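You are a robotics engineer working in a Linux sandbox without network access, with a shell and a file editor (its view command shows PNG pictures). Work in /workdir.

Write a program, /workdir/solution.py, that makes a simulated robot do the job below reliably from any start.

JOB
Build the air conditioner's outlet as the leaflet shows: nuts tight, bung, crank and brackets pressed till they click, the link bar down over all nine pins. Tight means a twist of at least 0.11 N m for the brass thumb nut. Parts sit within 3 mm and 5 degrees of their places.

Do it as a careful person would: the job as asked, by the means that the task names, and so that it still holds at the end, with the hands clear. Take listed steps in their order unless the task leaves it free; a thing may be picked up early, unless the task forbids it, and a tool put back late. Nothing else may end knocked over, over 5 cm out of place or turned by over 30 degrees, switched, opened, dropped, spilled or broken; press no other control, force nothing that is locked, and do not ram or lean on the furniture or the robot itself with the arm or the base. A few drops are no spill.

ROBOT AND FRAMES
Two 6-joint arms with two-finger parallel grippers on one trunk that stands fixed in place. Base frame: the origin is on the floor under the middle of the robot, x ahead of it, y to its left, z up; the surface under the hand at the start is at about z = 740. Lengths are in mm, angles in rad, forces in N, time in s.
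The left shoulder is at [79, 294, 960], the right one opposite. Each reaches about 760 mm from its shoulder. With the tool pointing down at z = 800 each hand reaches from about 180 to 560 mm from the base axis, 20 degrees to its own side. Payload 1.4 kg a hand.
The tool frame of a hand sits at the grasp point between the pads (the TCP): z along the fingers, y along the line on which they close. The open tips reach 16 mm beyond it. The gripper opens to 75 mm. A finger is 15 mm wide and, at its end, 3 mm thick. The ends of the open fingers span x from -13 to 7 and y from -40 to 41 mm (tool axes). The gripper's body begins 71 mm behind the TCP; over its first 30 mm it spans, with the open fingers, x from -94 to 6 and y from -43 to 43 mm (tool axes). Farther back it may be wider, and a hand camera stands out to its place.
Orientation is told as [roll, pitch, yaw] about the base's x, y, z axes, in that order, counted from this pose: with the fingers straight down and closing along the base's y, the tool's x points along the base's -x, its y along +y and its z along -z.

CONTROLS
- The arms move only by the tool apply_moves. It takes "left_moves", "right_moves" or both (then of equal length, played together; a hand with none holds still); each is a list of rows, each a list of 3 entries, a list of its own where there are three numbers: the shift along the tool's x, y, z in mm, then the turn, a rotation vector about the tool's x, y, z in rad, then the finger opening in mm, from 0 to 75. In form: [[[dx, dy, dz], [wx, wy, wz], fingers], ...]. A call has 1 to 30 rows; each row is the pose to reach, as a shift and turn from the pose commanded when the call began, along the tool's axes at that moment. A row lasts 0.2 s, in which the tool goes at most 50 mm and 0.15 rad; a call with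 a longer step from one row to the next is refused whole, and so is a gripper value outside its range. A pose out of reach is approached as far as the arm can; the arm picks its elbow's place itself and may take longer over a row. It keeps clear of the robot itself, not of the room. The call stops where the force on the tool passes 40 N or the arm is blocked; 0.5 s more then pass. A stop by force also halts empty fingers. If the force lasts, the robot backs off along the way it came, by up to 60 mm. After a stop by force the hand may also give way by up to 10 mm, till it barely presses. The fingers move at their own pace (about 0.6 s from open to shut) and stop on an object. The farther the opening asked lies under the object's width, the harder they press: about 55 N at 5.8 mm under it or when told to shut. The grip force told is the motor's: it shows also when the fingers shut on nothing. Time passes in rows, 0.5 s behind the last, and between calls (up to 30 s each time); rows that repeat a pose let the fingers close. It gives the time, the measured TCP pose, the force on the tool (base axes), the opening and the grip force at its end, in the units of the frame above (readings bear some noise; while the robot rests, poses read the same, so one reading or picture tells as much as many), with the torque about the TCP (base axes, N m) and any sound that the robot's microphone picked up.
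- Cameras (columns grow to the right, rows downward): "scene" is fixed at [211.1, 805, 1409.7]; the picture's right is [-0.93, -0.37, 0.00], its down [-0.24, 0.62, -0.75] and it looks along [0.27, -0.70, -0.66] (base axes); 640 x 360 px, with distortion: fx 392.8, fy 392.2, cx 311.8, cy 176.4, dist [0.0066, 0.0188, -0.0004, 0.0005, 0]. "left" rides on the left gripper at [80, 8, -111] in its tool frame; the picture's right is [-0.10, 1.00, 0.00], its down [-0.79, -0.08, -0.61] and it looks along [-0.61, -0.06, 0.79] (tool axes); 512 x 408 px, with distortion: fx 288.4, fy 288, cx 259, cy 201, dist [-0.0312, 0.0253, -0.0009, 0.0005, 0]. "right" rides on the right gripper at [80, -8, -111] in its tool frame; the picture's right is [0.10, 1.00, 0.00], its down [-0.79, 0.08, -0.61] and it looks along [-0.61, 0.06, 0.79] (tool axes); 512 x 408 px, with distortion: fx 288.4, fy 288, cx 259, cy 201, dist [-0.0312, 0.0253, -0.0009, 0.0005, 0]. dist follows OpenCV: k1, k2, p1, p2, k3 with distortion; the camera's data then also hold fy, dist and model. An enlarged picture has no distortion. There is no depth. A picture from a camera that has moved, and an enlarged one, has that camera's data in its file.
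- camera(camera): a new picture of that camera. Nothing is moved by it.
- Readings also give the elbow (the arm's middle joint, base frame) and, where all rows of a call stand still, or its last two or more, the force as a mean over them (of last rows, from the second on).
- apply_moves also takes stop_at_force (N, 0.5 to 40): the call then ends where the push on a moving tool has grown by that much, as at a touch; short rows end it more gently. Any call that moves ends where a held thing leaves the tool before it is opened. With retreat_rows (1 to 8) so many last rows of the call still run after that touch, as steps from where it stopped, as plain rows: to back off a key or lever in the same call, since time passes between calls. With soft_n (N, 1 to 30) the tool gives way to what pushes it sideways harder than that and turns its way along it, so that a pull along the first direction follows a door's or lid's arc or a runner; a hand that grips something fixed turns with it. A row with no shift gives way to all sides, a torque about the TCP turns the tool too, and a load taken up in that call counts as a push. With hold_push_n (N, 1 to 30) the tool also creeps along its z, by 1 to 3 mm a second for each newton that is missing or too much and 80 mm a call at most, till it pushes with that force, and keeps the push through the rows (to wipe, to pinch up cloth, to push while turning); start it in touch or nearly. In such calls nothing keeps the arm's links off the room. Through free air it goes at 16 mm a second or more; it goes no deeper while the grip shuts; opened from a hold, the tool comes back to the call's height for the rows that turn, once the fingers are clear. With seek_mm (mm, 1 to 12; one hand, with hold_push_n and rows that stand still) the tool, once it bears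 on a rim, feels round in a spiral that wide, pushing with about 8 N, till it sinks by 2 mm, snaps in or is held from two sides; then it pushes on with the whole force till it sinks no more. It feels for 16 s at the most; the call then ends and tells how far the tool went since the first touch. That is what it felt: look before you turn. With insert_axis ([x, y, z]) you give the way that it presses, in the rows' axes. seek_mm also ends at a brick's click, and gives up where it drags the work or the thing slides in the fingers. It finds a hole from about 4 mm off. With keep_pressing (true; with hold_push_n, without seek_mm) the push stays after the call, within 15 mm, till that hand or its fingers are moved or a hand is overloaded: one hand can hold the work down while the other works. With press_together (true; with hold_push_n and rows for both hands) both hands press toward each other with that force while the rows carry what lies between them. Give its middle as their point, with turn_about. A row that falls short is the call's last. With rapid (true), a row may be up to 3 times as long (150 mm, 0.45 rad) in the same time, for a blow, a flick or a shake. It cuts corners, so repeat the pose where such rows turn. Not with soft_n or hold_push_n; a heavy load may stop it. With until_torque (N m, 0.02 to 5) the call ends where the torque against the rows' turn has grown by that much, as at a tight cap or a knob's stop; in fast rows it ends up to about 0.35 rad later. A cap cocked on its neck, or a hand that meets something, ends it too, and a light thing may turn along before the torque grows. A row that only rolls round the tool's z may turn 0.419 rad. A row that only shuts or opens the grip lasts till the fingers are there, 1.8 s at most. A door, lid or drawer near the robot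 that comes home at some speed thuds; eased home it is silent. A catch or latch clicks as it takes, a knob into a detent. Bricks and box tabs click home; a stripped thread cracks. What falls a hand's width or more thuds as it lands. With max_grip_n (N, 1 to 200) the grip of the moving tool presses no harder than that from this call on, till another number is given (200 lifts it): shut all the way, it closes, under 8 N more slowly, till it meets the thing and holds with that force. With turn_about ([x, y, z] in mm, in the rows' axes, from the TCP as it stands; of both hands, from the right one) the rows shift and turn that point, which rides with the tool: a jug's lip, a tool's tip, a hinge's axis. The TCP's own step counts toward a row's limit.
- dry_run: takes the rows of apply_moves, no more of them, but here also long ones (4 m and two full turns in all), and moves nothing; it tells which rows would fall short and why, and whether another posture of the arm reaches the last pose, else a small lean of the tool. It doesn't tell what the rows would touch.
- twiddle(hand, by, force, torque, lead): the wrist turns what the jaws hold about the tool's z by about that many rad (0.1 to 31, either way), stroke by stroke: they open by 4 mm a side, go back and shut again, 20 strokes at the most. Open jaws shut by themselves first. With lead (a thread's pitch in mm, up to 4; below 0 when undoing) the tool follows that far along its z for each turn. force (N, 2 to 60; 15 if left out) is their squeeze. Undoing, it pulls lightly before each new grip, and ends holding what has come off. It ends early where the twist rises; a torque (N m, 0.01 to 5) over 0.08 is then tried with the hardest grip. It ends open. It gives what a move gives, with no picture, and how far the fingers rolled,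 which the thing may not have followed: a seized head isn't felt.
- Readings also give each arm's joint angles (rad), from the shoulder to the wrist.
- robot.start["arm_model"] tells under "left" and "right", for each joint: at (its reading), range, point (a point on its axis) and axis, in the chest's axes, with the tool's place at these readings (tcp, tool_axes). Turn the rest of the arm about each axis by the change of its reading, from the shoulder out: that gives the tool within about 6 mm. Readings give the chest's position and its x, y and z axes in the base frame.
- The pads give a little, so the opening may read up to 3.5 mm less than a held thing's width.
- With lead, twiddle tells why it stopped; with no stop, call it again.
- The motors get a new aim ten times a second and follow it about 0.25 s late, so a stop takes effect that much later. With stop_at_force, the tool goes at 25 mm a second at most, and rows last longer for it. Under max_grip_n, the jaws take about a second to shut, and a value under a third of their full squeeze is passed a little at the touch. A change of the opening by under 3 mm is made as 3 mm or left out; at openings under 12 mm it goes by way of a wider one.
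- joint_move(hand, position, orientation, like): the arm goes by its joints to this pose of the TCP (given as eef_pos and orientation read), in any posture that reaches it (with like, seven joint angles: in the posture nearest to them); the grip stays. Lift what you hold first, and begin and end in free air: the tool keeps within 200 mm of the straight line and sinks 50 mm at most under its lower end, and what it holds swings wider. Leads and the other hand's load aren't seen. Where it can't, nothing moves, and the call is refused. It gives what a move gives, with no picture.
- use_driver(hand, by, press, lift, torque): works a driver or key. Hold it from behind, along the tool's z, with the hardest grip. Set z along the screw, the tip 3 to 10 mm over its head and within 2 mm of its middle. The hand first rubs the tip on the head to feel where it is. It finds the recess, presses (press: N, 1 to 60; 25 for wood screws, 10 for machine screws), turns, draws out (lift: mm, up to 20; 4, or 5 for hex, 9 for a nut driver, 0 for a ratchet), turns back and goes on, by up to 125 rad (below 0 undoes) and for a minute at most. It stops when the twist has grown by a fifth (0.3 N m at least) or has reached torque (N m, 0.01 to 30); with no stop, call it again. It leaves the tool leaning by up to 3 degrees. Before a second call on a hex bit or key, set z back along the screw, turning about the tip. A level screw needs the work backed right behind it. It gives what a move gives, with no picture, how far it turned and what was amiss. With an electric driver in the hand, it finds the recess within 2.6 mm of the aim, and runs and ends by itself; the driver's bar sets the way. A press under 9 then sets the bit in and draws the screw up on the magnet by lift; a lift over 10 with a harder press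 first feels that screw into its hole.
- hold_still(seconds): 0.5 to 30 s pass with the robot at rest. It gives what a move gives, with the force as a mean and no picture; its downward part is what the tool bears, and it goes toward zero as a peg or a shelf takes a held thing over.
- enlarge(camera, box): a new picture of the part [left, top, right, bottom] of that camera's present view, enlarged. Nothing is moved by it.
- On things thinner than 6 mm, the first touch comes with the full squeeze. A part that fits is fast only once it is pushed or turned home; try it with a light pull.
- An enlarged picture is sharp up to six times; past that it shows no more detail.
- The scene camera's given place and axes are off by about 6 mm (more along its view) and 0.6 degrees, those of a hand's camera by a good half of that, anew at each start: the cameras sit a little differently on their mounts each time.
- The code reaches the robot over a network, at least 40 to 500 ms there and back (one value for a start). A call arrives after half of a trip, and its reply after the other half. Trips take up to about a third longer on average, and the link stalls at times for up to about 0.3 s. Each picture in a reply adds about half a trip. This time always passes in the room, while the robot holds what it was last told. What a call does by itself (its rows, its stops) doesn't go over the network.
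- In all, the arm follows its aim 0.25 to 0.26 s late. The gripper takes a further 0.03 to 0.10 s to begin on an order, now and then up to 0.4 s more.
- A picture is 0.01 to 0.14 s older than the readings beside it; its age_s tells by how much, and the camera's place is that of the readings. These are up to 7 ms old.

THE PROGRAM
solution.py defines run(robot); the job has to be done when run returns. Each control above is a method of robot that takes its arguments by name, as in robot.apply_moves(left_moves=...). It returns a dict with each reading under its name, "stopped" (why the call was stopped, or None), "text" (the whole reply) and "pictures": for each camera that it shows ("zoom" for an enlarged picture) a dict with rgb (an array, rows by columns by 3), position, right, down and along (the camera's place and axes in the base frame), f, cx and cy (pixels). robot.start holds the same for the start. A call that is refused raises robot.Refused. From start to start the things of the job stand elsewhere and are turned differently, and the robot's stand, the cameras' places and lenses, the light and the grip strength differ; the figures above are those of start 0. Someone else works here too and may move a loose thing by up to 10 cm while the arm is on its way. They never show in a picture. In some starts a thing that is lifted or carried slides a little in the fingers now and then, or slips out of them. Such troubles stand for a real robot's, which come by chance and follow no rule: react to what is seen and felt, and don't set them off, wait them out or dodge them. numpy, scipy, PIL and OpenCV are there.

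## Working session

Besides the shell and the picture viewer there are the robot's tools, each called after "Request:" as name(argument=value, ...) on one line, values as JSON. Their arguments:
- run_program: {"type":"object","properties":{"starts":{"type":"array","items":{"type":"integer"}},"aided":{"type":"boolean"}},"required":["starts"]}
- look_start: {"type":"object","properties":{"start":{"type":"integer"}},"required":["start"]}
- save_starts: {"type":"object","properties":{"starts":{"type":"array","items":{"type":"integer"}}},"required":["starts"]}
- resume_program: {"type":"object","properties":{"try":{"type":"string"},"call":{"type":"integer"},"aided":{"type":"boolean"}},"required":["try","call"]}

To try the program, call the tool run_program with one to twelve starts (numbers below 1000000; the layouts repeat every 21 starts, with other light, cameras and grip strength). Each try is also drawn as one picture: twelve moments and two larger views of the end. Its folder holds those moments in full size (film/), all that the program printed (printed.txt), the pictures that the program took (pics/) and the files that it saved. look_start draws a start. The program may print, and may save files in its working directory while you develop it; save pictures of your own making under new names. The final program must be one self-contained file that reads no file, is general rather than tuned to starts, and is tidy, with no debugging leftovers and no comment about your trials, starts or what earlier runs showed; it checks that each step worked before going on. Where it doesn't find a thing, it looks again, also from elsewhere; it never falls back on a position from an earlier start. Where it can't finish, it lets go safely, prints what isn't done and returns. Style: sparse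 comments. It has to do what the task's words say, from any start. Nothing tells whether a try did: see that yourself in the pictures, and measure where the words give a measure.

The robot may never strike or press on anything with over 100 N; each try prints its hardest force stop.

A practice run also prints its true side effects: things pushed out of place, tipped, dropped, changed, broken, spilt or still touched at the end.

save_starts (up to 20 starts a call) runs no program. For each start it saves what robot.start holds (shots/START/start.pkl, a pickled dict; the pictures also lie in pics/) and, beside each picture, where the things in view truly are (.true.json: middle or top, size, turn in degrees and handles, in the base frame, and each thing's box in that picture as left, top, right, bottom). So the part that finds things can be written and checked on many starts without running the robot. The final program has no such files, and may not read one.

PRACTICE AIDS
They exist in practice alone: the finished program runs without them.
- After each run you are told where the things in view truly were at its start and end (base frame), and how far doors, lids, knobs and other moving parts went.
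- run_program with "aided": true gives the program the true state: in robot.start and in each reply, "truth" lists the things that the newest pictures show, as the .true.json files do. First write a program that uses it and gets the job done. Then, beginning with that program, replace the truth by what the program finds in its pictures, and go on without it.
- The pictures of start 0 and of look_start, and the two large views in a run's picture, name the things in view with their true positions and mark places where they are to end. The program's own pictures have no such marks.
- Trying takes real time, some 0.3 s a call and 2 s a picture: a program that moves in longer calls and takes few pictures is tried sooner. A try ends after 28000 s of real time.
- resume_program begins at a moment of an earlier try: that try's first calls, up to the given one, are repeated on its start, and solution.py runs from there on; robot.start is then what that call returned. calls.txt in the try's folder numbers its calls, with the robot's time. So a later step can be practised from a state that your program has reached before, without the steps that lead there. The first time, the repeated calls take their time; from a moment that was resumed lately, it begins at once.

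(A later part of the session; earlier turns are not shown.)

```bash
cd /workdir && cat src/arm.py src/belief.py
```

```text
# ---------------------------------------------------------------- one arm

STIFFNESS = vec(300, 420, 380, 14, 13, 10.2)
SCATTER = np.diag((vec(0.6, 0.6, 0.9, 0.25, 0.25, 0.25) * MM_DEG) ** 2)
PLAY, NEAR_ENOUGH = 0.0025, 0.0007


class Arm:
    """Moves one hand to true poses and takes its pictures.

    The first joint has play: read and sent tell where its link stands, and its motor is led by that much."""

    def __init__(self, robot, hand, belief):
        self.robot, self.hand, self.belief = robot, hand, belief
        self.clicked, self.link = False, read_joints(hand, robot.start)[0]
        self.note(robot.start)
        self.sent, self.lead, self.doubt = self.read, self.ahead, 2 * SCATTER
        self.opening = 75.0
        self.held = None

    def note(self, reply):
        self.reply = reply
        self.clicked |= 'snap' in reply['text']
        read, self.q = read_pose(self.hand, reply), read_joints(self.hand, reply)
        motor = joints(self.hand, read)[0]
        self.q[0] = self.link = np.clip(self.link, motor - PLAY, motor + PLAY)
        self.ahead = motor - self.link
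        self.read = self.spun(read, -self.ahead)
        self.width = reply[self.hand + '_opening']
        self.force = vec(*reply[self.hand + '_force'])

    def spun(self, T, angle):
        return about(root(self.hand), vec(0, 0, 0, 0, 0, angle)) @ T

    def pose(self):
        return self.read @ self.belief.error(self.hand, self.q)

    def aim(self, T):
        """The pose to command so that the hand truly comes to T."""
        q = self.q
        for _ in range(4):
            R = T @ inv(self.belief.error(self.hand, q))
            q = joints(self.hand, R)
        return R

    def play(self, poses, opening=None, **how):
        """Commands these poses, a row each; says whether the hand got through them."""
        if opening is not None:
            self.opening = float(min(max(opening, 0), 75))
        for chunk in (poses[i:i + 30] for i in range(0, len(poses), 30)):
            origin, steps, link = self.spun(self.sent, self.lead), [], self.link
            self.lead = 0.0
            for T, turn in zip(chunk, joints(self.hand, np.array(chunk))[:, 0]):
                if abs(turn - link) > NEAR_ENOUGH:
                    if (turn - link) * self.lead < 0:
                        self.link = link
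                    self.lead, link = math.copysign(PLAY, turn - link), turn
                steps.append(log(inv(origin) @ self.spun(T, self.lead)))
            for a, b in zip(steps, steps[1:]):
                turn = np.linalg.norm(b[3:])
                if turn > 2 and a[3:] @ b[3:] < 0:
                    b[3:] *= 1 - 2 * math.pi / turn
            rows = [[s[:3].tolist(), s[3:].tolist(), self.opening] for s in steps]
            self.note(self.robot.apply_moves(**{self.hand + '_moves': rows}, **how))
            if self.reply['stopped'] or 'out of reach' in self.reply['text']:
                self.sent, self.lead, self.doubt = self.read, self.ahead, 4 * SCATTER
                return not self.reply['stopped'] and gap(self.read, chunk[-1])[0] < 3
            J = carried(np.eye(3), self.sent[:3, 3], chunk[-1][:3, 3])
            self.sent, self.doubt = chunk[-1], J @ self.doubt @ J.T + 0.02 * SCATTER
        return True

    def trim(self):
        """Rows count from the last command, which isn't told; a hand at rest in free air shows it."""
        read = self.spun(self.read, self.ahead - self.lead)
        miss = np.concatenate([(read - self.sent)[:3, 3], log(read @ inv(self.sent))[3:]])
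        if miss @ np.linalg.solve(self.doubt + SCATTER, miss) > 50:
            self.doubt = self.doubt + np.outer(miss, miss)
        gain = self.doubt @ np.linalg.inv(self.doubt + SCATTER)
        self.sent = about(self.sent[:3, 3], gain @ miss) @ self.sent
        self.doubt = self.doubt - gain @ self.doubt

    def stir(self, T, rows):
        """Rows that barely move: the motors close in on their aim only while it changes."""
        return [raised(T, 0.1 * (i % 2)) for i in range(rows, 0, -1)][1:] + [T] if rows else []

    def line(self, T, step=25.0, stir=0, opening=None, **how):
        A, B = self.sent, self.aim(T)
        d = log(inv(A) @ B)
        n = int(max(np.linalg.norm(d[:3]) / step, np.linalg.norm(d[3:]) / min(0.13, step / 150))) + 1
        return self.play([A @ exp(d * (i + 1) / n) for i in range(n)] + self.stir(B, stir), opening, **how)

    def swing(self, qs, stir=0, opening=None):
        """Goes by the joints through the postures qs."""
        poses, qa = [], joints(self.hand, self.sent)
        for qb in qs:
            far, turn = np.max([gap(forward(self.hand, qa + (qb - qa) * t), forward(self.hand, qa + (qb - qa) * (t + 0.1)))
                                for t in np.arange(10) / 10], 0)
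            n = int(max(far / 4.0, turn / 0.0135)) + 1
            poses += [forward(self.hand, qa + (qb - qa) * (i + 1) / n) for i in range(n)]
            qa = qb
        return not poses or self.play(poses + self.stir(poses[-1], stir), opening)

    def fingers(self, opening, rows=1, **how):
        return self.play([self.sent] * rows, opening, **how)

    def leverage(self, q, point):
        """The joints' torques for a push of one newton straight down at the point."""
        _, points, axes = joint_lines(self.hand, q)
        return -np.cross(axes, point - points)[:, 2] / 1000

    def press(self, point, most, travel):
        """Pushes straight down at the point, ever harder, till a snap is heard. Joints and links give
        way aslant, so each joint is led on by as much as it will yield."""
        rest, flex = self.sent, self.belief.flex(self.hand)
        torque = self.leverage(joints(self.hand, rest), point)
        local = apply(inv(self.pose()), point)
        drive, sunk, push = 0.0, 0.0, max(self.force[2], 0)

        def lean(wanted):
            nonlocal drive, push
            drive += 0.6 * (wanted - push)
            ok = self.swing([joints(self.hand, raised(rest, -sunk)) + torque * (drive / STIFFNESS + wanted * flex)])
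            push = max(self.force[2], 0)
            return ok

        for _ in range(30):
            if self.clicked or push > most or not lean(push + 6):
                break
            true = forward(self.hand, joints(self.hand, self.read) - torque * push * flex)
            sunk = np.clip(apply(rest, local)[2] - apply(true, local)[2], 0, travel)
        if not self.reply['stopped']:
            for _ in range(6):
                if push > 3.5:
                    lean(max(push - 15, 0) * 0.8)

    def sees(self, p):
        local = apply(inv(self.pose() @ self.belief.mount(self.hand)), p)
        return 60 < local[2] < 260 and (np.abs(local[:2]) < vec(0.65, 0.5) * local[2]).all()

    def look(self, points=None, most=5.0):
        """A picture; with points, one enlarged as far as they all stay in it."""
        zoom = 1.0
        if points is not None:
            local = apply(inv(self.pose() @ self.belief.mount(self.hand)), points)
            uv = np.clip(local[:, :2] / np.maximum(local[:, 2:], 20) * self.lens[0] + self.lens[1], 0, self.lens[2])
            zoom = min(most, (self.lens[2] / (np.ptp(uv, axis=0) + 1)).min())
        if zoom < 1.25:
            picture = self.robot.camera(camera=self.hand)['pictures'][self.hand]
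        else:
            half = self.lens[2] / 2 / zoom
            middle = np.clip((uv.min(0) + uv.max(0)) / 2, half, self.lens[2] - half)
            box = np.concatenate([middle - half, middle + half]).tolist()
            picture = self.robot.enlarge(camera=self.hand, box=box)['pictures']['zoom']
        view = View(picture, self.belief.mount(self.hand))
        view.hand, view.q, view.read, view.opening, view.load = self.hand, self.q, self.read, self.width, self.held
        view.blocked = silhouette(gripper_solids(self.width), view, np.eye(4), 2 + zoom)
        self.belief.move_to(self.hand, self.q)
        view.T = self.belief.camera(view)
        return view

    @property
    def lens(self):
        picture = self.robot.start['pictures'][self.hand]
        return picture['f'], vec(picture['cx'], picture['cy']), vec(*picture['rgb'].shape[1::-1])


# ---------------------------------------------------------------- where the hands and things truly are

LINK_MASS = (1.0, 1.0, 0.4, 0.35, 0.9)
LINK_CENTRE = ((0, 0, 132), (-50, 0, 120), (0, 0, 60), (0, 0, 20), (15, 0, 70))
JOINT_AXIS = (2, 1, 1, 1, 0, 2)


def joint_lines(hand, q):
    F = frames(hand, q)
    return F, np.array([f[:3, 3] for f in F[:6]]), np.array([f[:3, k] for f, k in zip(F, JOINT_AXIS)])


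def weight_torque(hand, q):
    F, points, axes = joint_lines(hand, q)
    torque = np.zeros(6)
    for i, (mass, centre) in enumerate(zip(LINK_MASS, LINK_CENTRE)):
        arm = apply(F[i + 1], centre) - points[:i + 2]
        torque[:i + 2] += 9.81e-3 * mass * (arm[:, 0] * axes[:i + 2, 1] - arm[:, 1] * axes[:i + 2, 0])
    return torque


def about(point, x):
    """A small motion x, given in the room's axes about point."""
    return pose(point) @ exp(x) @ pose(-point)


def carried(R, origin, p):
    """How p moves with a small motion that is given in the axes R about origin."""
    return np.block([[R, np.cross(R.T, p - origin).T], [np.zeros((3, 3)), R]])


class Belief:
    """One Kalman filter over the joints' errors, the camera mounts and the poses of the things.

    A joint's error is an offset, a sag under weight, a once-a-turn ripple and a local rest that
    fades as the arm moves on; the arm's foot may be off as well."""

    SIZE = 42
    LOCAL, ROOT, MOUNT = slice(24, 30), slice(30, 36), slice(36, 42)
    LOCAL_SPREAD, KEEP = vec(0.08, 0.07, 0.09, 0.15, 0.15, 0.15) * DEG, vec(0.88, 0.96, 0.97, 0.96, 0.93, 0.93)
    MEAN = np.concatenate([vec(0, 0.4, -0.3, 1, 0, 0) * DEG, vec(0, 0.02, 0.1, 0.3, 0.75, 0.2) * DEG, np.zeros(18),
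                           vec(0, 0, 0.5, 0, -0.65, 0) * MM_DEG, np.zeros(6)])
    SPREAD = np.concatenate([vec(0.35, 0.2, 0.2, 2, 1.3, 2.3) * DEG, vec(0, 0.02, 0.03, 0.08, 0.2, 0.8) * DEG,
                             np.full(12, 0.12 * DEG), LOCAL_SPREAD, vec(12, 10, 2, 0.15, 0.15, 0.3) * MM_DEG,
                             vec(3.5, 2.5, 4, 0.3, 0.3, 0.3) * MM_DEG])

    def __init__(self, start):
        self.told = {hand: inv(read_pose(hand, start)) @ camera_pose(start['pictures'][hand]) for hand in SIDE}
        self.first = {hand: i * self.SIZE for i, hand in enumerate(SIDE)}
        self.x = np.concatenate([self.MEAN, self.MEAN, np.zeros(len(SMALL))])
        self.P = np.diag(np.concatenate([self.SPREAD, self.SPREAD, np.full(len(SMALL), 0.01)]) ** 2)
        self.q = {hand: read_joints(hand, start) for hand in SIDE}
        self.things = []
        for hand, q in self.q.items():
            T = forward(hand, q)
            J = self.hand_motion(hand, q, T[:3, 3])[:3]
            J[:, self.part(hand, self.MOUNT)] = 0
            S, noise = J @ self.P @ J.T, np.eye(3) * 4.0 ** 2
            self.learn(J, S + noise, T[:3, 3] - (T @ self.error(hand, q))[:3, 3], 0)

    def part(self, hand, which=slice(0, SIZE)):
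        return slice(self.first[hand] + which.start, self.first[hand] + which.stop)

    def fade(self, hand, q):
        return math.exp(-np.linalg.norm(q - self.q[hand]) / 0.6)

    def terms(self, hand, q):
        return np.array([np.ones(6), weight_torque(hand, q), np.sin(q), np.cos(q), np.full(6, self.fade(hand, q))])

    def flex(self, hand):
        """How far the links bend about each joint, per N m."""
        return np.maximum(self.x[self.part(hand, slice(6, 12))], 0)

    def error(self, hand, q):
        """The true tool pose in the axes of the pose that is read."""
        x = self.x[self.part(hand)]
        dq = (self.terms(hand, q) * x[:30].reshape(5, 6)).sum(0)
        return inv(forward(hand, q)) @ about(root(hand), x[self.ROOT]) @ forward(hand, q + dq)

    def mount(self, hand):
        return exp(self.x[self.part(hand, self.MOUNT)]) @ self.told[hand]

    def camera(self, view):
        return view.read @ self.error(view.hand, view.q) @ self.mount(view.hand)

    def move_to(self, hand, q):
        keep = self.fade(hand, q) * self.KEEP
        k = self.part(hand, self.LOCAL)
        self.x[k] *= keep
        self.P[k] *= keep[:, None]
        self.P[:, k] *= keep
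        self.P[k, k] += np.diag(self.LOCAL_SPREAD ** 2) * (1 - keep ** 2)
        self.q[hand] = q

    def slot(self, thing):
        i = len(self.x) + 6 * self.things.index(thing)
        return slice(i, i + 6)

    def put(self, thing, T, spread, axes=None, on=None):
        """Forgets what was known of the thing's pose; with on, the new one is known from that thing's."""
        if thing not in self.things:
            self.things.append(thing)
            self.P = np.pad(self.P, (0, 6))
        k, F = self.slot(thing), np.eye(len(self.P))
        F[k] = 0
        if on:
            F[k, self.slot(on)] = carried(np.eye(3), on.T[:3, 3], T[:3, 3])
        self.P = F @ self.P @ F.T
        thing.T = T
        self.loosen(thing, spread, axes=axes)

    def forget(self, thing):
        if thing in self.things:
            self.P = np.delete(np.delete(self.P, self.slot(thing), 0), self.slot(thing), 1)
            self.things.remove(thing)

    @contextlib.contextmanager
    def trial(self):
        """What is learnt meanwhile is forgotten afterwards."""
        x, P, things, poses = self.x.copy(), self.P.copy(), list(self.things), [t.T for t in self.things]
        try:
            yield
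        finally:
            self.x, self.P, self.things = x, P, things
            for thing, T in zip(things, poses):
                thing.T = T

    def loosen(self, thing, spread, origin=None, axes=None):
        k = self.slot(thing)
        p = thing.T[:3, 3]
        J = carried(np.eye(3) if axes is None else axes[:3, :3], p if origin is None else origin, p)
        self.P[k, k] += J @ np.diag((np.asarray(spread) * MM_DEG) ** 2) @ J.T

    def reframe(self, thing, hand, q, tool, taken):
        """A held thing's pose is kept in the tool's axes, any other in the room's."""
        self.move_to(hand, q)
        world = thing.T if taken else tool @ thing.T
        J = self.hand_motion(hand, q, world[:3, 3])
        J[:, self.part(hand, self.MOUNT)] = 0
        k, R = self.slot(thing), np.kron(np.eye(2), tool[:3, :3])
        F = np.eye(len(self.P))
        F[k] = R.T @ (F[k] - J) if taken else R @ F[k] + J
        self.P = F @ self.P @ F.T
        thing.T, thing.held = (inv(tool) @ world if taken else world), taken
        self.rescale(thing.kind)

    def rescale(self, kind):
        """How large a small part seems depends on how it is lit and what lies behind it."""
        if kind in SMALL:
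            k = 2 * self.SIZE + SMALL.index(kind)
            self.x[k] = self.P[k] = self.P[:, k] = 0
            self.P[k, k] = (0.015 if kind is VANE else 0.01) ** 2

    def hand_motion(self, hand, q, p):
        """How a point p that rides with the camera moves as each unknown changes."""
        F, points, axes = joint_lines(hand, q)
        joint = np.vstack([np.cross(axes, p - points).T, axes.T])
        J = np.zeros((6, len(self.P)))
        J[:, self.part(hand)] = np.hstack([joint * t for t in self.terms(hand, q)] +
                                          [carried(np.eye(3), root(hand), p), carried(F[6][:3, :3], F[6][:3, 3], p)])
        return J

    def learn(self, J, S, motion, cov):
        K = self.P @ J.T @ np.linalg.inv(S)
        step = K @ motion
        self.P -= K @ (S - cov) @ K.T
        self.P = (self.P + self.P.T) / 2
        self.x += step[:len(self.x)]
        for thing in self.things:
            thing.T = about(thing.T[:3, 3], step[self.slot(thing)]) @ thing.T

    def match(self, view, thing, screens=()):
        """Fits the thing in the picture; the result goes to accept if it is good."""
        if thing.held:
            view.T = self.mount(view.hand)
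            J = np.zeros((6, len(self.P)))
            J[:, self.part(view.hand, self.MOUNT)] = -carried(np.eye(3), np.zeros(3), thing.T[:3, 3])
        else:
            view.T = self.camera(view)
            J = -self.hand_motion(view.hand, view.q, thing.T[:3, 3])
        J[:, self.slot(thing)] = np.eye(6)
        T, ray = thing.T, thing.middle() - view.T[:3, 3]
        if thing.kind in SMALL:
            scale = 2 * self.SIZE + SMALL.index(thing.kind)
            T, J[:3, scale] = pose(ray * self.x[scale]) @ T, ray
        S = J @ self.P @ J.T + np.diag((thing.kind.blur * MM_DEG) ** 2)
        S[:3, :3] += np.outer(ray, ray) * thing.kind.scale_blur ** 2
        pivot = pose(R=thing.T[:3, :3].T)
        tint = None if view.colours is None else view.colours == thing.kind.colour
        found = locate(thing.kind.shape, view, T, S, pivot, tint, dark=thing.kind.dark, screens=screens)
        found.update = J, S, log(inv(T @ pivot) @ found.T @ pivot), found.cov
        found.surprise = found.update[2] @ np.linalg.solve(S, found.update[2])
        view.T = self.camera(view)
        return found

    def accept(self, view, found):
        self.learn(*found.update)
        view.T = self.camera(view)

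    def match_fingers(self, hand, views):
        """Finds the camera's true mount from the fingers in its pictures."""
        J = np.zeros((6, len(self.P)))
        J[:, self.part(hand, self.MOUNT)] = -np.eye(6)
        for view in views:
            tips = Shape([s for s in finger_solids(view.opening) if s[0][0, 2] > -40], step=1.5)
            tips.keep((tips.points[:, 2] > -28) & (np.abs(tips.points[:, 2] + 11.4) > 0.05))
            view.T = self.mount(hand)
            view.blocked[:] = False
            S = J @ self.P @ J.T + np.diag((0.08 * MM_DEG) ** 2)
            found = locate(tips, view, np.eye(4), S, np.eye(4), dark=1, outline=True)
            if found.score < 0.5:
                return False
            self.learn(J, S, log(found.T), found.cov)
        return True
```

```bash
cd /workdir && cat src/plan.py
```

```text
# ---------------------------------------------------------------- room for the gripper

def skin(rings, step):
    """Points on the sides of a solid."""
    pts = []
    for a, b in zip(rings, rings[1:]):
        for t in np.linspace(0, 1, int(np.linalg.norm(b - a, axis=1).max() / step) + 2):
            ring = a + (b - a) * t
            for p, q in zip(ring, np.roll(ring, -1, 0)):
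                pts += list(np.linspace(p, q, int(np.linalg.norm(q - p) / step) + 1, endpoint=False))
    return np.array(pts)


def gripper_cloud():
    """Points on the shut gripper, the side that each opens to, and the grade of berth that it needs."""
    groups = [(skin(s, (4, 7, 12)[i % 3]), 1 - 2 * (i // 3), i % 3) for i, s in enumerate(finger_solids(0))]
    bulk = [block(-96, 8, -46, 46, -92, -52), block(-96, 8, -1, 1, -53, -52), block(-75, -13, -30, 30, -195, -92),
            [level(oblong(62, 86, -22, 22), -103), level(oblong(66, 98, -22, 22), -122), level(oblong(40, 80, -22, 22), -150)],
            block(0, 60, -8, 8, -128, -116)]
    groups += [(skin(s, 15), 0, 2) for s in bulk]
    return (np.vstack([g[0] for g in groups]).astype(np.float32),
            *(np.concatenate([np.full(len(g[0]), g[k]) for g in groups]) for k in (1, 2)))


CLOUD, CLOUD_SIDE, CLOUD_GRADE = gripper_cloud()
BERTHS = ((1, 0.8), (3, 2.5), (6, 7), (14, 22), (26, 28))


class Relief:
    """The height of what stands at each place, grown by each berth (sideways, upwards)."""

    def __init__(self, things, low=(-100, -760), high=(1020, 820), floor=TABLE, extra=None):
        self.low = vec(*low)
        self.height = np.full(tuple(np.subtract(high, low)), floor, np.float32)
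        for shape, T, grow in things:
            for rings, (normals, offsets) in zip(shape.solids, shape.hulls):
                normals = normals @ T[:3, :3].T
                self.add(apply(T, np.vstack(rings)), normals, offsets + normals @ T[:3, 3], grow)
            if shape is PARTS_BLOCK.shape:
                i, j = self.cells(apply(T, (*MOTOR_HOLE, 0)))
                cv2.circle(self.height, (int(j), int(i)), 14, TABLE + 4, -1)
        if extra is not None:
            self.height = np.maximum(self.height, extra(self))
        grown, maps, last = self.height, [], 0
        for aside, above in BERTHS:
            grown, last = cv2.dilate(grown, disc(aside - last)), aside
            maps.append(grown + above)
        self.maps = np.array(maps)

    def add(self, corners, normals, offsets, grow):
        at = np.clip(np.floor(corners[:, :2].min(0) - self.low - grow - 1), 0, None).astype(int)
        to = np.clip(np.ceil(corners[:, :2].max(0) - self.low + grow + 2), 0, None).astype(int)
        part = self.height[at[0]:to[0], at[1]:to[1]]
        if part.size:
            mask = np.zeros(part.shape, np.uint8)
            cv2.fillConvexPoly(mask, cv2.convexHull(np.int32((corners[:, :2] - self.low - at)[:, ::-1] * 16)), 1, shift=4)
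            top, roofs = np.full(part.shape, -1e4, np.float32), normals[:, 2] > 0.3
            planes = (offsets[roofs] - (np.argwhere(mask) + self.low + at) @ normals[roofs, :2].T) / normals[roofs, 2]
            top[mask > 0] = planes.min(1, initial=corners[:, 2].max())
            np.maximum(part, cv2.dilate(top, disc(grow)), part)

    def cells(self, pts):
        i = np.clip((pts[..., :2] - (self.low - 0.5).astype(np.float32)).astype(np.int32), 0, np.array(self.height.shape) - 1)
        return i[..., 0], i[..., 1]

    def over(self, pts, grade):
        """How far the lowest of the points lies over its berth."""
        return (pts[..., 2] - self.maps[(grade,) + self.cells(pts)]).min(-1)

    def room(self, Ts, openings, more=0, least=0):
        """The same for the gripper at each of the tool poses."""
        out = np.zeros(len(Ts))
        grade = np.clip(CLOUD_GRADE + more, least, len(BERTHS) - 1)
        for i in range(0, len(Ts), 500):
            T = Ts[i:i + 500].astype(np.float32)
            half = (np.broadcast_to(openings, len(Ts))[i:i + 500, None, None] * CLOUD_SIDE[:, None] / 2).astype(np.float32)
            out[i:i + 500] = self.over(CLOUD @ T[:, :3, :3].transpose(0, 2, 1) + T[:, None, :3, 3] + half * T[:, None, :3, 1], grade)
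        return out


# ---------------------------------------------------------------- grips

ALL_ROUND = range(0, 180, 15)
STANDING, LYING = np.eye(4), rot_y(math.pi / 2)
PADS = (((0, 0, 8.5), 0.0), ((1, 0, 12.5), 0.3), ((3, 0, 14), 0.8))
# Where a part can be held: the point between the pads, about how wide it is there,
# the headings of the closing line in the given axes, and a cost.
HOLDS = {
    BUNG: [((0, 0, 13), 17, STANDING, [90], 0)],
    NUT: [((0, 0, 9.8), 19.8, STANDING, [90], 0)],
    MOTOR: [((0, 0, z), 28.2, STANDING, range(60, 121, 10), c) for z, c in ((11, 0), (15.5, 0.6))] +
           [((0, 0, 27.5), 5, STANDING, ALL_ROUND, 2)],
    CRANK: [((0, 0, z), 13, STANDING, (0, 30, 60, 84, 96, 120, 150), 0) for z in (13, 17, 21, 29)] + [((0, 0, 17.5), 35, LYING, [0], 2)] +
           [((x, 7.55, 32), 28.1, STANDING, [90], 1.2 + abs(x) / 3) for x in (-1, 0, 1)],
    BRACKET: [((x, 0, z), 30, STANDING, [90], abs(x) / 5) for x in (-2, 0, 2) for z in (19, 28)] +
             [((0, y, z), 11.8, STANDING, [0], c) for y, z, c in ((0, 18, 0), (10, 28, 0.5), (-10, 28, 0.5))] +
             [((x, y * s, z), w, LYING, [90 + a * s for a in angles], 2) for x in (-1.5, 1.5) for s in (1, -1)
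              for y, z, w, angles in ((0, 22.6, 38.5, (30, 40)), (2.6, 18.2, 41.5, (53, 63)), (7, 17.5, 35, (90,)))],
    VANE: [((0, y, z), 2.3, STANDING, [0], abs(y) / 30) for y, z in ((2, 46), (-3, 42), (-8, 40), (-13, 38))] +
          [((0, 17, 61), 4.4, STANDING, ALL_ROUND, 1.2), ((0, -1.7, 34), 46.2, STANDING, [90], 2.5)],
    BAR: [((x, 0, z), w, STANDING, [a], c + abs(x) / 45) for x in (-111.5, -31.5, 48.5)
          for z, w, a, c in ((6, 13.9, 90, 0), (9, 23.4, 0, 0.6), (10, 23.4, 0, 1))],
    LOUVRE: [((x, 0, 1), 42, STANDING, [90], abs(x) / 40) for x in range(-100, 101, 5)]}
SPARES = (14.0, 9.0, 6.0, 4.5)
NUT_OPENING = 29.0
# How far over its seat a part may be when the fingers open.
LEFT_AT = {BUNG: 0.0, MOTOR: 1.5, NUT: 5.0, CRANK: 0.0, VANE: 1.0, BAR: 1.0, BRACKET: 0.0, LOUVRE: 1.0}


class Grips:
    """Every way to hold a kind of part, as tool poses in the part's axes."""

    def __init__(self, kind):
        self.kind, self._clear = kind, {}
        rows = []
        for centre, nominal, axes, headings, cost in HOLDS[kind]:
            pts = kind.shape.points[np.linalg.norm(kind.shape.points - centre, axis=1) < 130]
            for yaw in [a - 90 + flip for a in headings for flip in (0, 180)[:2 if kind.turn == 360 else 1]]:
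                for pitch in sorted({*range(-180, 180, 10), -135, -45, 45, 135}) if kind in SMALL else range(-50, 51, 5):
                    for pad, extra in PADS:
                        G = pose(centre) @ axes @ aimed((0, 0, 0), yaw, pitch) @ pose(-vec(*pad))
                        local = apply(inv(G), pts)
                        low, high = self.shut(local[np.abs(local[:, 1]) < nominal / 2 + 25])
                        if abs(high - low - nominal) < 1.2:
                            G = G @ shift(y=(low + high) / 2)
                            span = 2 * np.abs(local[:, 1] - (low + high) / 2).max()
                            rows.append((G, high - low, span, apply(G, pad), cost + extra))
        self.G, self.width, self.span, self.centre, self.cost = map(np.array, zip(*rows))

    @staticmethod
    def shut(pts):
        """Where the two pads meet these points, if they do so well inside their rims and nothing else is met."""
        x, y, z = pts.T
        depth = (-54, -33, -11.4, 16)
        rim = np.minimum(np.minimum(16 - z, 7 - x), (x - np.interp(z, depth, (-96, -49, -26, -5.5))) * 0.8)
        pad = (rim > 1.2) & (z > -11)
        if not pad.any():
            return 0, 0
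        low, high = y[pad].min(), y[pad].max()
        out = np.maximum(low - y, y - high)
        met = (rim > -0.6) & (z > -95) & (out > np.interp(z, (-50, -49, -33, -11.4), (-99, 3, 2, 0.5)))
        return (0, 0) if met.any() else (low, high)

    def clear(self, T):
        """For each grip, the width that the fingers must open past to come down over the part at T; inf if none will do."""
        key = tuple(np.round(T[2, :3], 2))
        if key not in self._clear:
            R = pose(R=T[:3, :3])
            Ts, clear = R @ self.G, np.full(len(self.G), np.inf)
            own = Relief([(self.kind.shape, R, 0)], (-240, -240), (240, 240), -1000)
            for widths in (self.width, self.span):
                k = np.flatnonzero((Ts[:, 2, 2] < -0.3) & (np.abs(Ts[:, 2, 1]) < 0.3) & (clear == np.inf) & (widths < 62))
                k = k[own.room(Ts[k], widths[k] + SPARES[2]) > 0]
                clear[k] = widths[k]
            self._clear[key] = clear
        return self._clear[key]


def upright(kind, T):
    """A round part's pose, spun so that its x leans up as far as it can."""
    return T @ rot_z(math.atan2(T[2, 1], T[2, 0])) if kind.turn == 0 and abs(T[2, 2]) < 0.95 else T


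def likenesses(kind):
    return [rot_z(a * DEG) for a in range(0, 360, kind.turn or 15)]


Site = collections.namedtuple('Site', 'T anchor entry cost')
Leg = collections.namedtuple('Leg', 'hand G width centre site onto cost first_clear last_clear')


class Planner:
    """Finds grips, places to change the grip at, and ways through the air."""

    def __init__(self, scene):
        self.scene, self.belief, self.grips = scene, scene.belief, {}
        feet = Shape([rod(64, 800, 1400, root(hand)[:2]) for hand in SIDE], step=500)
        self.body = Relief([(BEAM, np.eye(4), 0), (feet, np.eye(4), 0)], high=(200, 820), floor=0)

    def relief(self, but=None):
        things = [(BEAM, np.eye(4), 0)]
        for t in sorted(self.scene.standing(but), key=lambda t: t.kind not in BOARDS):
            known = t.seat is not None or t in self.belief.things
            things.append((t.kind.shape, t.T, 8 if t.kind is LEAFLET else 0 if known else 4))
        return Relief(things, extra=self.strange)

    def spread(self, relief, grid):
        """A map on the scene's coarse grid, brought to the relief's."""
        M = np.array([[CELL, 0, GRID_Y[0] - relief.low[1]], [0, CELL, GRID_X[0] - relief.low[0]]])
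        return cv2.warpAffine(grid.astype(np.uint8), M, relief.height.shape[::-1]) > 0

    def strange(self, relief):
        """Things that are no part of the job are given a hand's width."""
        return TABLE + np.float32(45) * self.spread(relief, self.scene.strange)

    def postures(self, hand, Ts):
        x = self.belief.x[self.belief.part(hand)]
        return joints(hand, inv(about(root(hand), x[Belief.ROOT])) @ Ts) - x[:6]

    def reach(self, hand, Ts, rise=45):
        return np.minimum(slack(self.postures(hand, Ts)), slack(self.postures(hand, raised(Ts, rise))))

    def allowed(self, hand, Ts, openings):
        """Whether the robot, which goes by its own readings, takes these poses to be clear of its body."""
        ok = Ts[:, 0, 3] > 340
        k = np.flatnonzero(~ok)
        if len(k):
            read = np.array([forward(hand, q) for q in self.postures(hand, Ts[k])])
            ok[k] = self.body.room(read, np.broadcast_to(openings, len(Ts))[k], least=2) > 0
        return ok

    def price(self, relief, hand, Ts, widths, clears, weight=1.0):
        """What it costs to hold something with each of these tool poses; inf where it can't be done."""
        ease = self.reach(hand, Ts)
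        cost = weight * (np.arccos(np.clip(-Ts[:, 2, 2], -1, 1)) / 0.75) ** 2 + 8 * np.maximum(0.16 - ease, 0)
        cost[ease < 0.045] = np.inf
        for openings, more, fine in ((clears + SPARES[3], 0, np.inf), (widths, 0, np.inf), (clears + SPARES[2], 0, 1.0),
                                     (clears + SPARES[0], 0, 0.5), (clears + SPARES[1], 1, 0.7)):
            k = np.flatnonzero(cost < np.inf)
            cost[k[relief.room(Ts[k], openings[k], more) < 0]] += fine
        k = np.flatnonzero(cost < np.inf)
        cost[k[~self.allowed(hand, Ts[k], clears[k] + SPARES[0])]] = np.inf
        return cost

    def prices(self, relief, kind, T, only=None, weight=1.0):
        """For each hand and grip, the price with the part at T and which likeness of it has that."""
        grips, like = self.grips[kind], np.array(likenesses(kind))
        cost = np.full((len(SIDE), len(grips.G), len(like)), np.inf)
        clears = np.array([grips.clear(T @ S) for S in like]).T
        for h, hand in enumerate(SIDE):
            g, s = np.nonzero((clears < np.inf) & (True if only is None else only[h][:, None]))
            if len(g) and shoulder_distance(hand, T[:3, 3]) < 800:
                cost[h, g, s] = self.price(relief, hand, T @ like[s] @ grips.G[g], grips.width[g], clears[g, s], weight)
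        return cost.min(2), cost.argmin(2)

    def opening(self, thing, T, clear):
        """How wide the fingers may open around the part with the tool at T."""
        relief = self.relief(thing)
        return min(clear + next((s for s in SPARES if relief.room(T[None], clear + s)[0] > 0), SPARES[-1]), 75)

    def way(self, arm, goal, opening):
        """Postures that lead up, across and down to the goal."""
        relief, hand, widest = self.relief(), arm.hand, max(opening, arm.width)

        def room(Ts):
            over = relief.room(Ts, widest, 4)
            if arm.held:
                load = apply(arm.held.T, arm.held.kind.shape.points[::5])
                over = np.minimum(over, relief.over(load @ Ts[:, :3, :3].transpose(0, 2, 1) + Ts[:, None, :3, 3], 4))
            return over

        def within(q):
            return np.clip(q, Q_LOW + 0.035, Q_HIGH - 0.035)

        ends = np.array([arm.pose(), goal])
        up, down = ([within(joints(hand, arm.aim(raised(T, rise)))) for rise in np.linspace(0, need, math.ceil(need / 25) + 1)]
                    for T, need in zip(ends, np.clip(-room(ends), 0, 150)))
        best = None
        for back, out in ((0, 0), (0.1, 0), (0, 0.25), (0.2, 0), (0.1, 0.45), (0.35, 0), (0.3, 0.45), (0.5, 0)):
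            across = within(np.linspace(up[-1], down[-1], 24) - vec(0, back, out, -out / 2, 0, 0))
            read = np.array([forward(hand, q) for q in across])
            true = read @ np.array([self.belief.error(hand, q) for q in across])
            worst = min(room(true).min() + 8, self.body.room(read, widest, least=2).min())
            if slack(across).min() > -0.01 and (best is None or worst > best[0]):
                best = worst, list(across[[0, -1]]) * bool(back + out)
                if worst > 0:
                    break
        return up[1:] + (best[1] if best else []) + down[::-1]

    def vantages(self, hand, p):
        """Tool poses from which the camera has a close, free view of p, the best first."""
        relief, eye = self.relief(), self.belief.mount(hand)[:3, 3]
        rows = [(aimed(p, yaw, pitch) @ pose(-vec(*spot)), cost + abs(pitch - 15) / 40)
                for spot, cost in (((15, 0, 70), 0), ((20, 0, 130), 0.7), ((60, 0, 200), 1.8))
                for yaw in range(-180, 180, 20) for pitch in range(-20, 61, 10)]
        Ts, cost = map(np.array, zip(*rows))
        q = self.postures(hand, Ts)
        cost += 0.25 * np.abs(q[:, 5]) + 8 * np.maximum(0.2 - slack(q), 0)
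        ok = slack(q) > 0.08
        ok[ok] = relief.room(Ts[ok], 75, 3) > 0
        ok[ok] = self.allowed(hand, Ts[ok], 85)
        rays = p + ((Ts[:, :3, :3] @ eye + Ts[:, :3, 3]) - p)[:, None] * np.linspace(0.2, 1, 25)[:, None]
        cost += 2 * (relief.over(rays, 3) < -22)
        return Ts[ok][np.argsort(cost[ok])]

    def touch(self, thing, point, opening):
        """The hand and the most upright tool pose that put the fingertips on the point."""
        relief = self.relief(thing)
        yaws = range(-180, 180, 15) if not opening else [heading(thing.T) / DEG + a for a in (0, 180)]
        Ts = np.array([aimed(point, yaw, pitch) @ shift(-1 - pitch / 12, 0, -16) for yaw in yaws for pitch in range(-30, 51, 5)])
        cost = [self.price(relief, hand, Ts, *np.full((2, len(Ts)), opening)) for hand in SIDE]
        h, i = np.unravel_index(np.argmin(cost), np.shape(cost))
        return (list(SIDE)[h], Ts[i]) if cost[h][i] < np.inf else (None, None)

    def stroke(self, nut, centre):
        """The hand, pitch, pad point and the two yaws of the longest clockwise stroke about centre."""
        relief, yaws, best = self.relief(nut), np.arange(-360, 360, 5), (0, None)
        for hand in [h for h in SIDE if shoulder_distance(h, centre) < 760]:
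            for pitch in range(0, 51, 5):
                for pad, extra in PADS:
                    Ts = np.array([aimed(centre, yaw, pitch) @ pose(-vec(*pad)) for yaw in yaws[:72]])
                    ok = self.reach(hand, Ts, 25) > 0.07
                    ok[ok] = relief.room(Ts[ok], NUT_OPENING) > 0
                    edges = np.flatnonzero(np.diff(np.concatenate([[0], ok, ok, [0]]))).reshape(-1, 2)
                    for first, end in edges:
                        worth = min(yaws[end - 1] - yaws[first], 180) - 1.5 * pitch - 30 * extra + 200
                        if worth > best[0] and end - first > 5:
                            middle, half = (yaws[end - 1] + yaws[first]) / 2, min(yaws[end - 1] - yaws[first], 180) / 2
                            best = worth, (hand, pitch, vec(*pad), middle + half, middle - half)
        return best[1]

    def clearings(self, relief, radius):
        """Flat, free spots before each arm and between them."""
        height = relief.height
        edge = cv2.dilate(height, disc(1)) > cv2.erode(height, disc(1)) + 0.3
        fit_for = self.spread(relief, self.scene.bare) & (height == TABLE)
        for thing in self.scene.things:
            if thing.kind in BOARDS:
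                fit_for |= np.abs(height - thing.T[2, 3] - BOARDS[thing.kind]) < 0.4
                for x, y, r, _ in HOLLOWS.get(thing.kind, ()):
                    i, j = relief.cells(apply(thing.T, (x, y, 0)))
                    edge[i - r:i + r, j - r:j + r] = True
        free = cv2.distanceTransform((fit_for & ~edge).astype(np.uint8), cv2.DIST_L2, 3)
        away = cv2.distanceTransform((height < TABLE + 24).astype(np.uint8), cv2.DIST_L2, 3)
        cells = np.argwhere((free > radius)[::4, ::4]) * 4
        worth = np.minimum(free, radius + 15)[tuple(cells.T)] + 0.5 * np.minimum(away, 110)[tuple(cells.T)]
        spots = []
        for wish in [(x, y * s) for x, y in ((330, 300), (450, 300), (330, 70), (450, 70)) for s in (1, -1)] * bool(len(cells)):
            i, j = cells[(worth - 0.4 * np.linalg.norm(cells + relief.low - wish, axis=1)).argmax()]
            spot = vec(*(relief.low + (i, j)), height[i, j])
            spots += [spot] * all(np.linalg.norm(spot - s) > 40 for s in spots)
        return spots

    def sites(self, relief, thing, spare_seats):
        """Where the part could be set down to be taken anew."""
        kind, sites = thing.kind, []
        yaws = [rot_z(a * DEG) for a in range(0, 360, 30)]
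        if kind is VANE:
            holes = [(b, shift(x, y, 5)) for b in self.scene.all(VANE_BLOCK) for x, y in VANE_NESTS]
            for anchor, at in holes + [(self.scene.base, seat) for seat in spare_seats]:
                sites += [Site(at @ yaw, anchor, 10, 0.5) for yaw in yaws]
        if kind is BRACKET:
            sites += [Site(shift(115, y, 4.7) @ rot_z(math.pi / 2), b, 10.3, 0.3) for b in self.scene.all(PARTS_BLOCK) for y in (-25, 25)]
        rests = kind.rests[{CRANK: slice(1, 3), BRACKET: slice(1, 2), MOTOR: slice(1), BUNG: slice(2), NUT: slice(2)}.get(kind, slice(0))]
        level = pose(R=upright(kind, thing.T)[:3, :3])
        if kind in SMALL and level[2, 2] < 0.7 and all(np.linalg.norm(level[2, :3] - r[2, :3]) > 0.15 for r in rests):
            rests = rests + [kind.set_down(level)]
        for spot in self.clearings(relief, 0.6 * kind.radius + 4) if rests else ():
            for rest in rests:
                stands = rest[2, 2] > 0.7
                sites += [Site(pose(spot) @ yaw @ rest, None, 0, 0.5 if stands or kind.turn else 3)
                          for yaw in yaws[:(kind.turn // 30 or 1) if stands else None]]
        pts = kind.shape.points[::3]
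        return [s for s in sites for p in [apply(self.world(s), pts)]
                if relief.over(p[p[:, 2] > p[:, 2].min() + s.entry + 3.5], 1) > 0]

    def home(self, thing):
        """The site at which the part lies now."""
        board = next((t for t, inside in self.scene.beneath(thing.middle()) if inside > 0), None)
        if board is None or board.kind is RACK:
            return Site(thing.T, None, 0, 0)
        depth = TABLE + BOARDS[board.kind] - apply(thing.T, thing.kind.shape.corners)[:, 2].min()
        return Site(inv(board.T) @ thing.T, board, depth * (depth > 5 and thing.T[2, 2] > 0.98), 0)

    @staticmethod
    def world(site):
        return site.T if site.anchor is None else site.anchor.T @ site.T

    def leg(self, thing, goal, spare_seats=(), detours=True):
        """The first pick and place of the cheapest way to bring the part to the goal."""
        kind, relief = thing.kind, self.relief(thing)
        if kind not in self.grips:
            self.grips[kind] = Grips(kind)
        grips, like = self.grips[kind], likenesses(kind)
        now, end = upright(kind, thing.T), self.world(goal)
        first, first_like = self.prices(relief, kind, now)
        last, last_like = self.prices(relief, kind, raised(end, LEFT_AT[kind]), weight=2.0)
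        carry = grips.cost + 2.5
        total, sites, there = [first + carry + last], [goal], [last_like]
        if total[0].min() > 9 and detours and first.min() < np.inf and last.min() < np.inf:
            between = self.sites(relief, thing, spare_seats)
            for only in (np.isfinite(first) | np.isfinite(last), None):
                if between and min(t.min() for t in total) > (9 if only is not None else 18):
                    cost, which = map(np.array, zip(*[self.prices(relief, kind, self.world(s), only) for s in between]))
                    fee = np.array([s.cost + sum(gap(self.world(s), T)[0] for T in (now, end)) / 700 for s in between])[:, None, None]
                    onward = (cost + carry + last).min((1, 2), keepdims=True) + fee
                    for _ in range(2 * (only is None)):
                        onward = np.minimum(onward, (cost + carry + (cost + onward).min(0)).min((1, 2), keepdims=True) + fee)
                    total, sites, there = total + list(first + carry + cost + onward), sites + between, there + list(which)
        s, h, g = np.unravel_index(np.argmin(total), np.shape(total))
        if total[s][h, g] == np.inf:
            return None
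        S, onto = inv(thing.T) @ now @ like[first_like[h, g]], like[there[s][h, g]]
        return Leg(list(SIDE)[h], S @ grips.G[g], grips.width[g], apply(S, grips.centre[g]), sites[s], onto @ inv(S),
                   total[s][h, g], grips.clear(thing.T @ S)[g], grips.clear(self.world(sites[s]) @ onto)[g])
```

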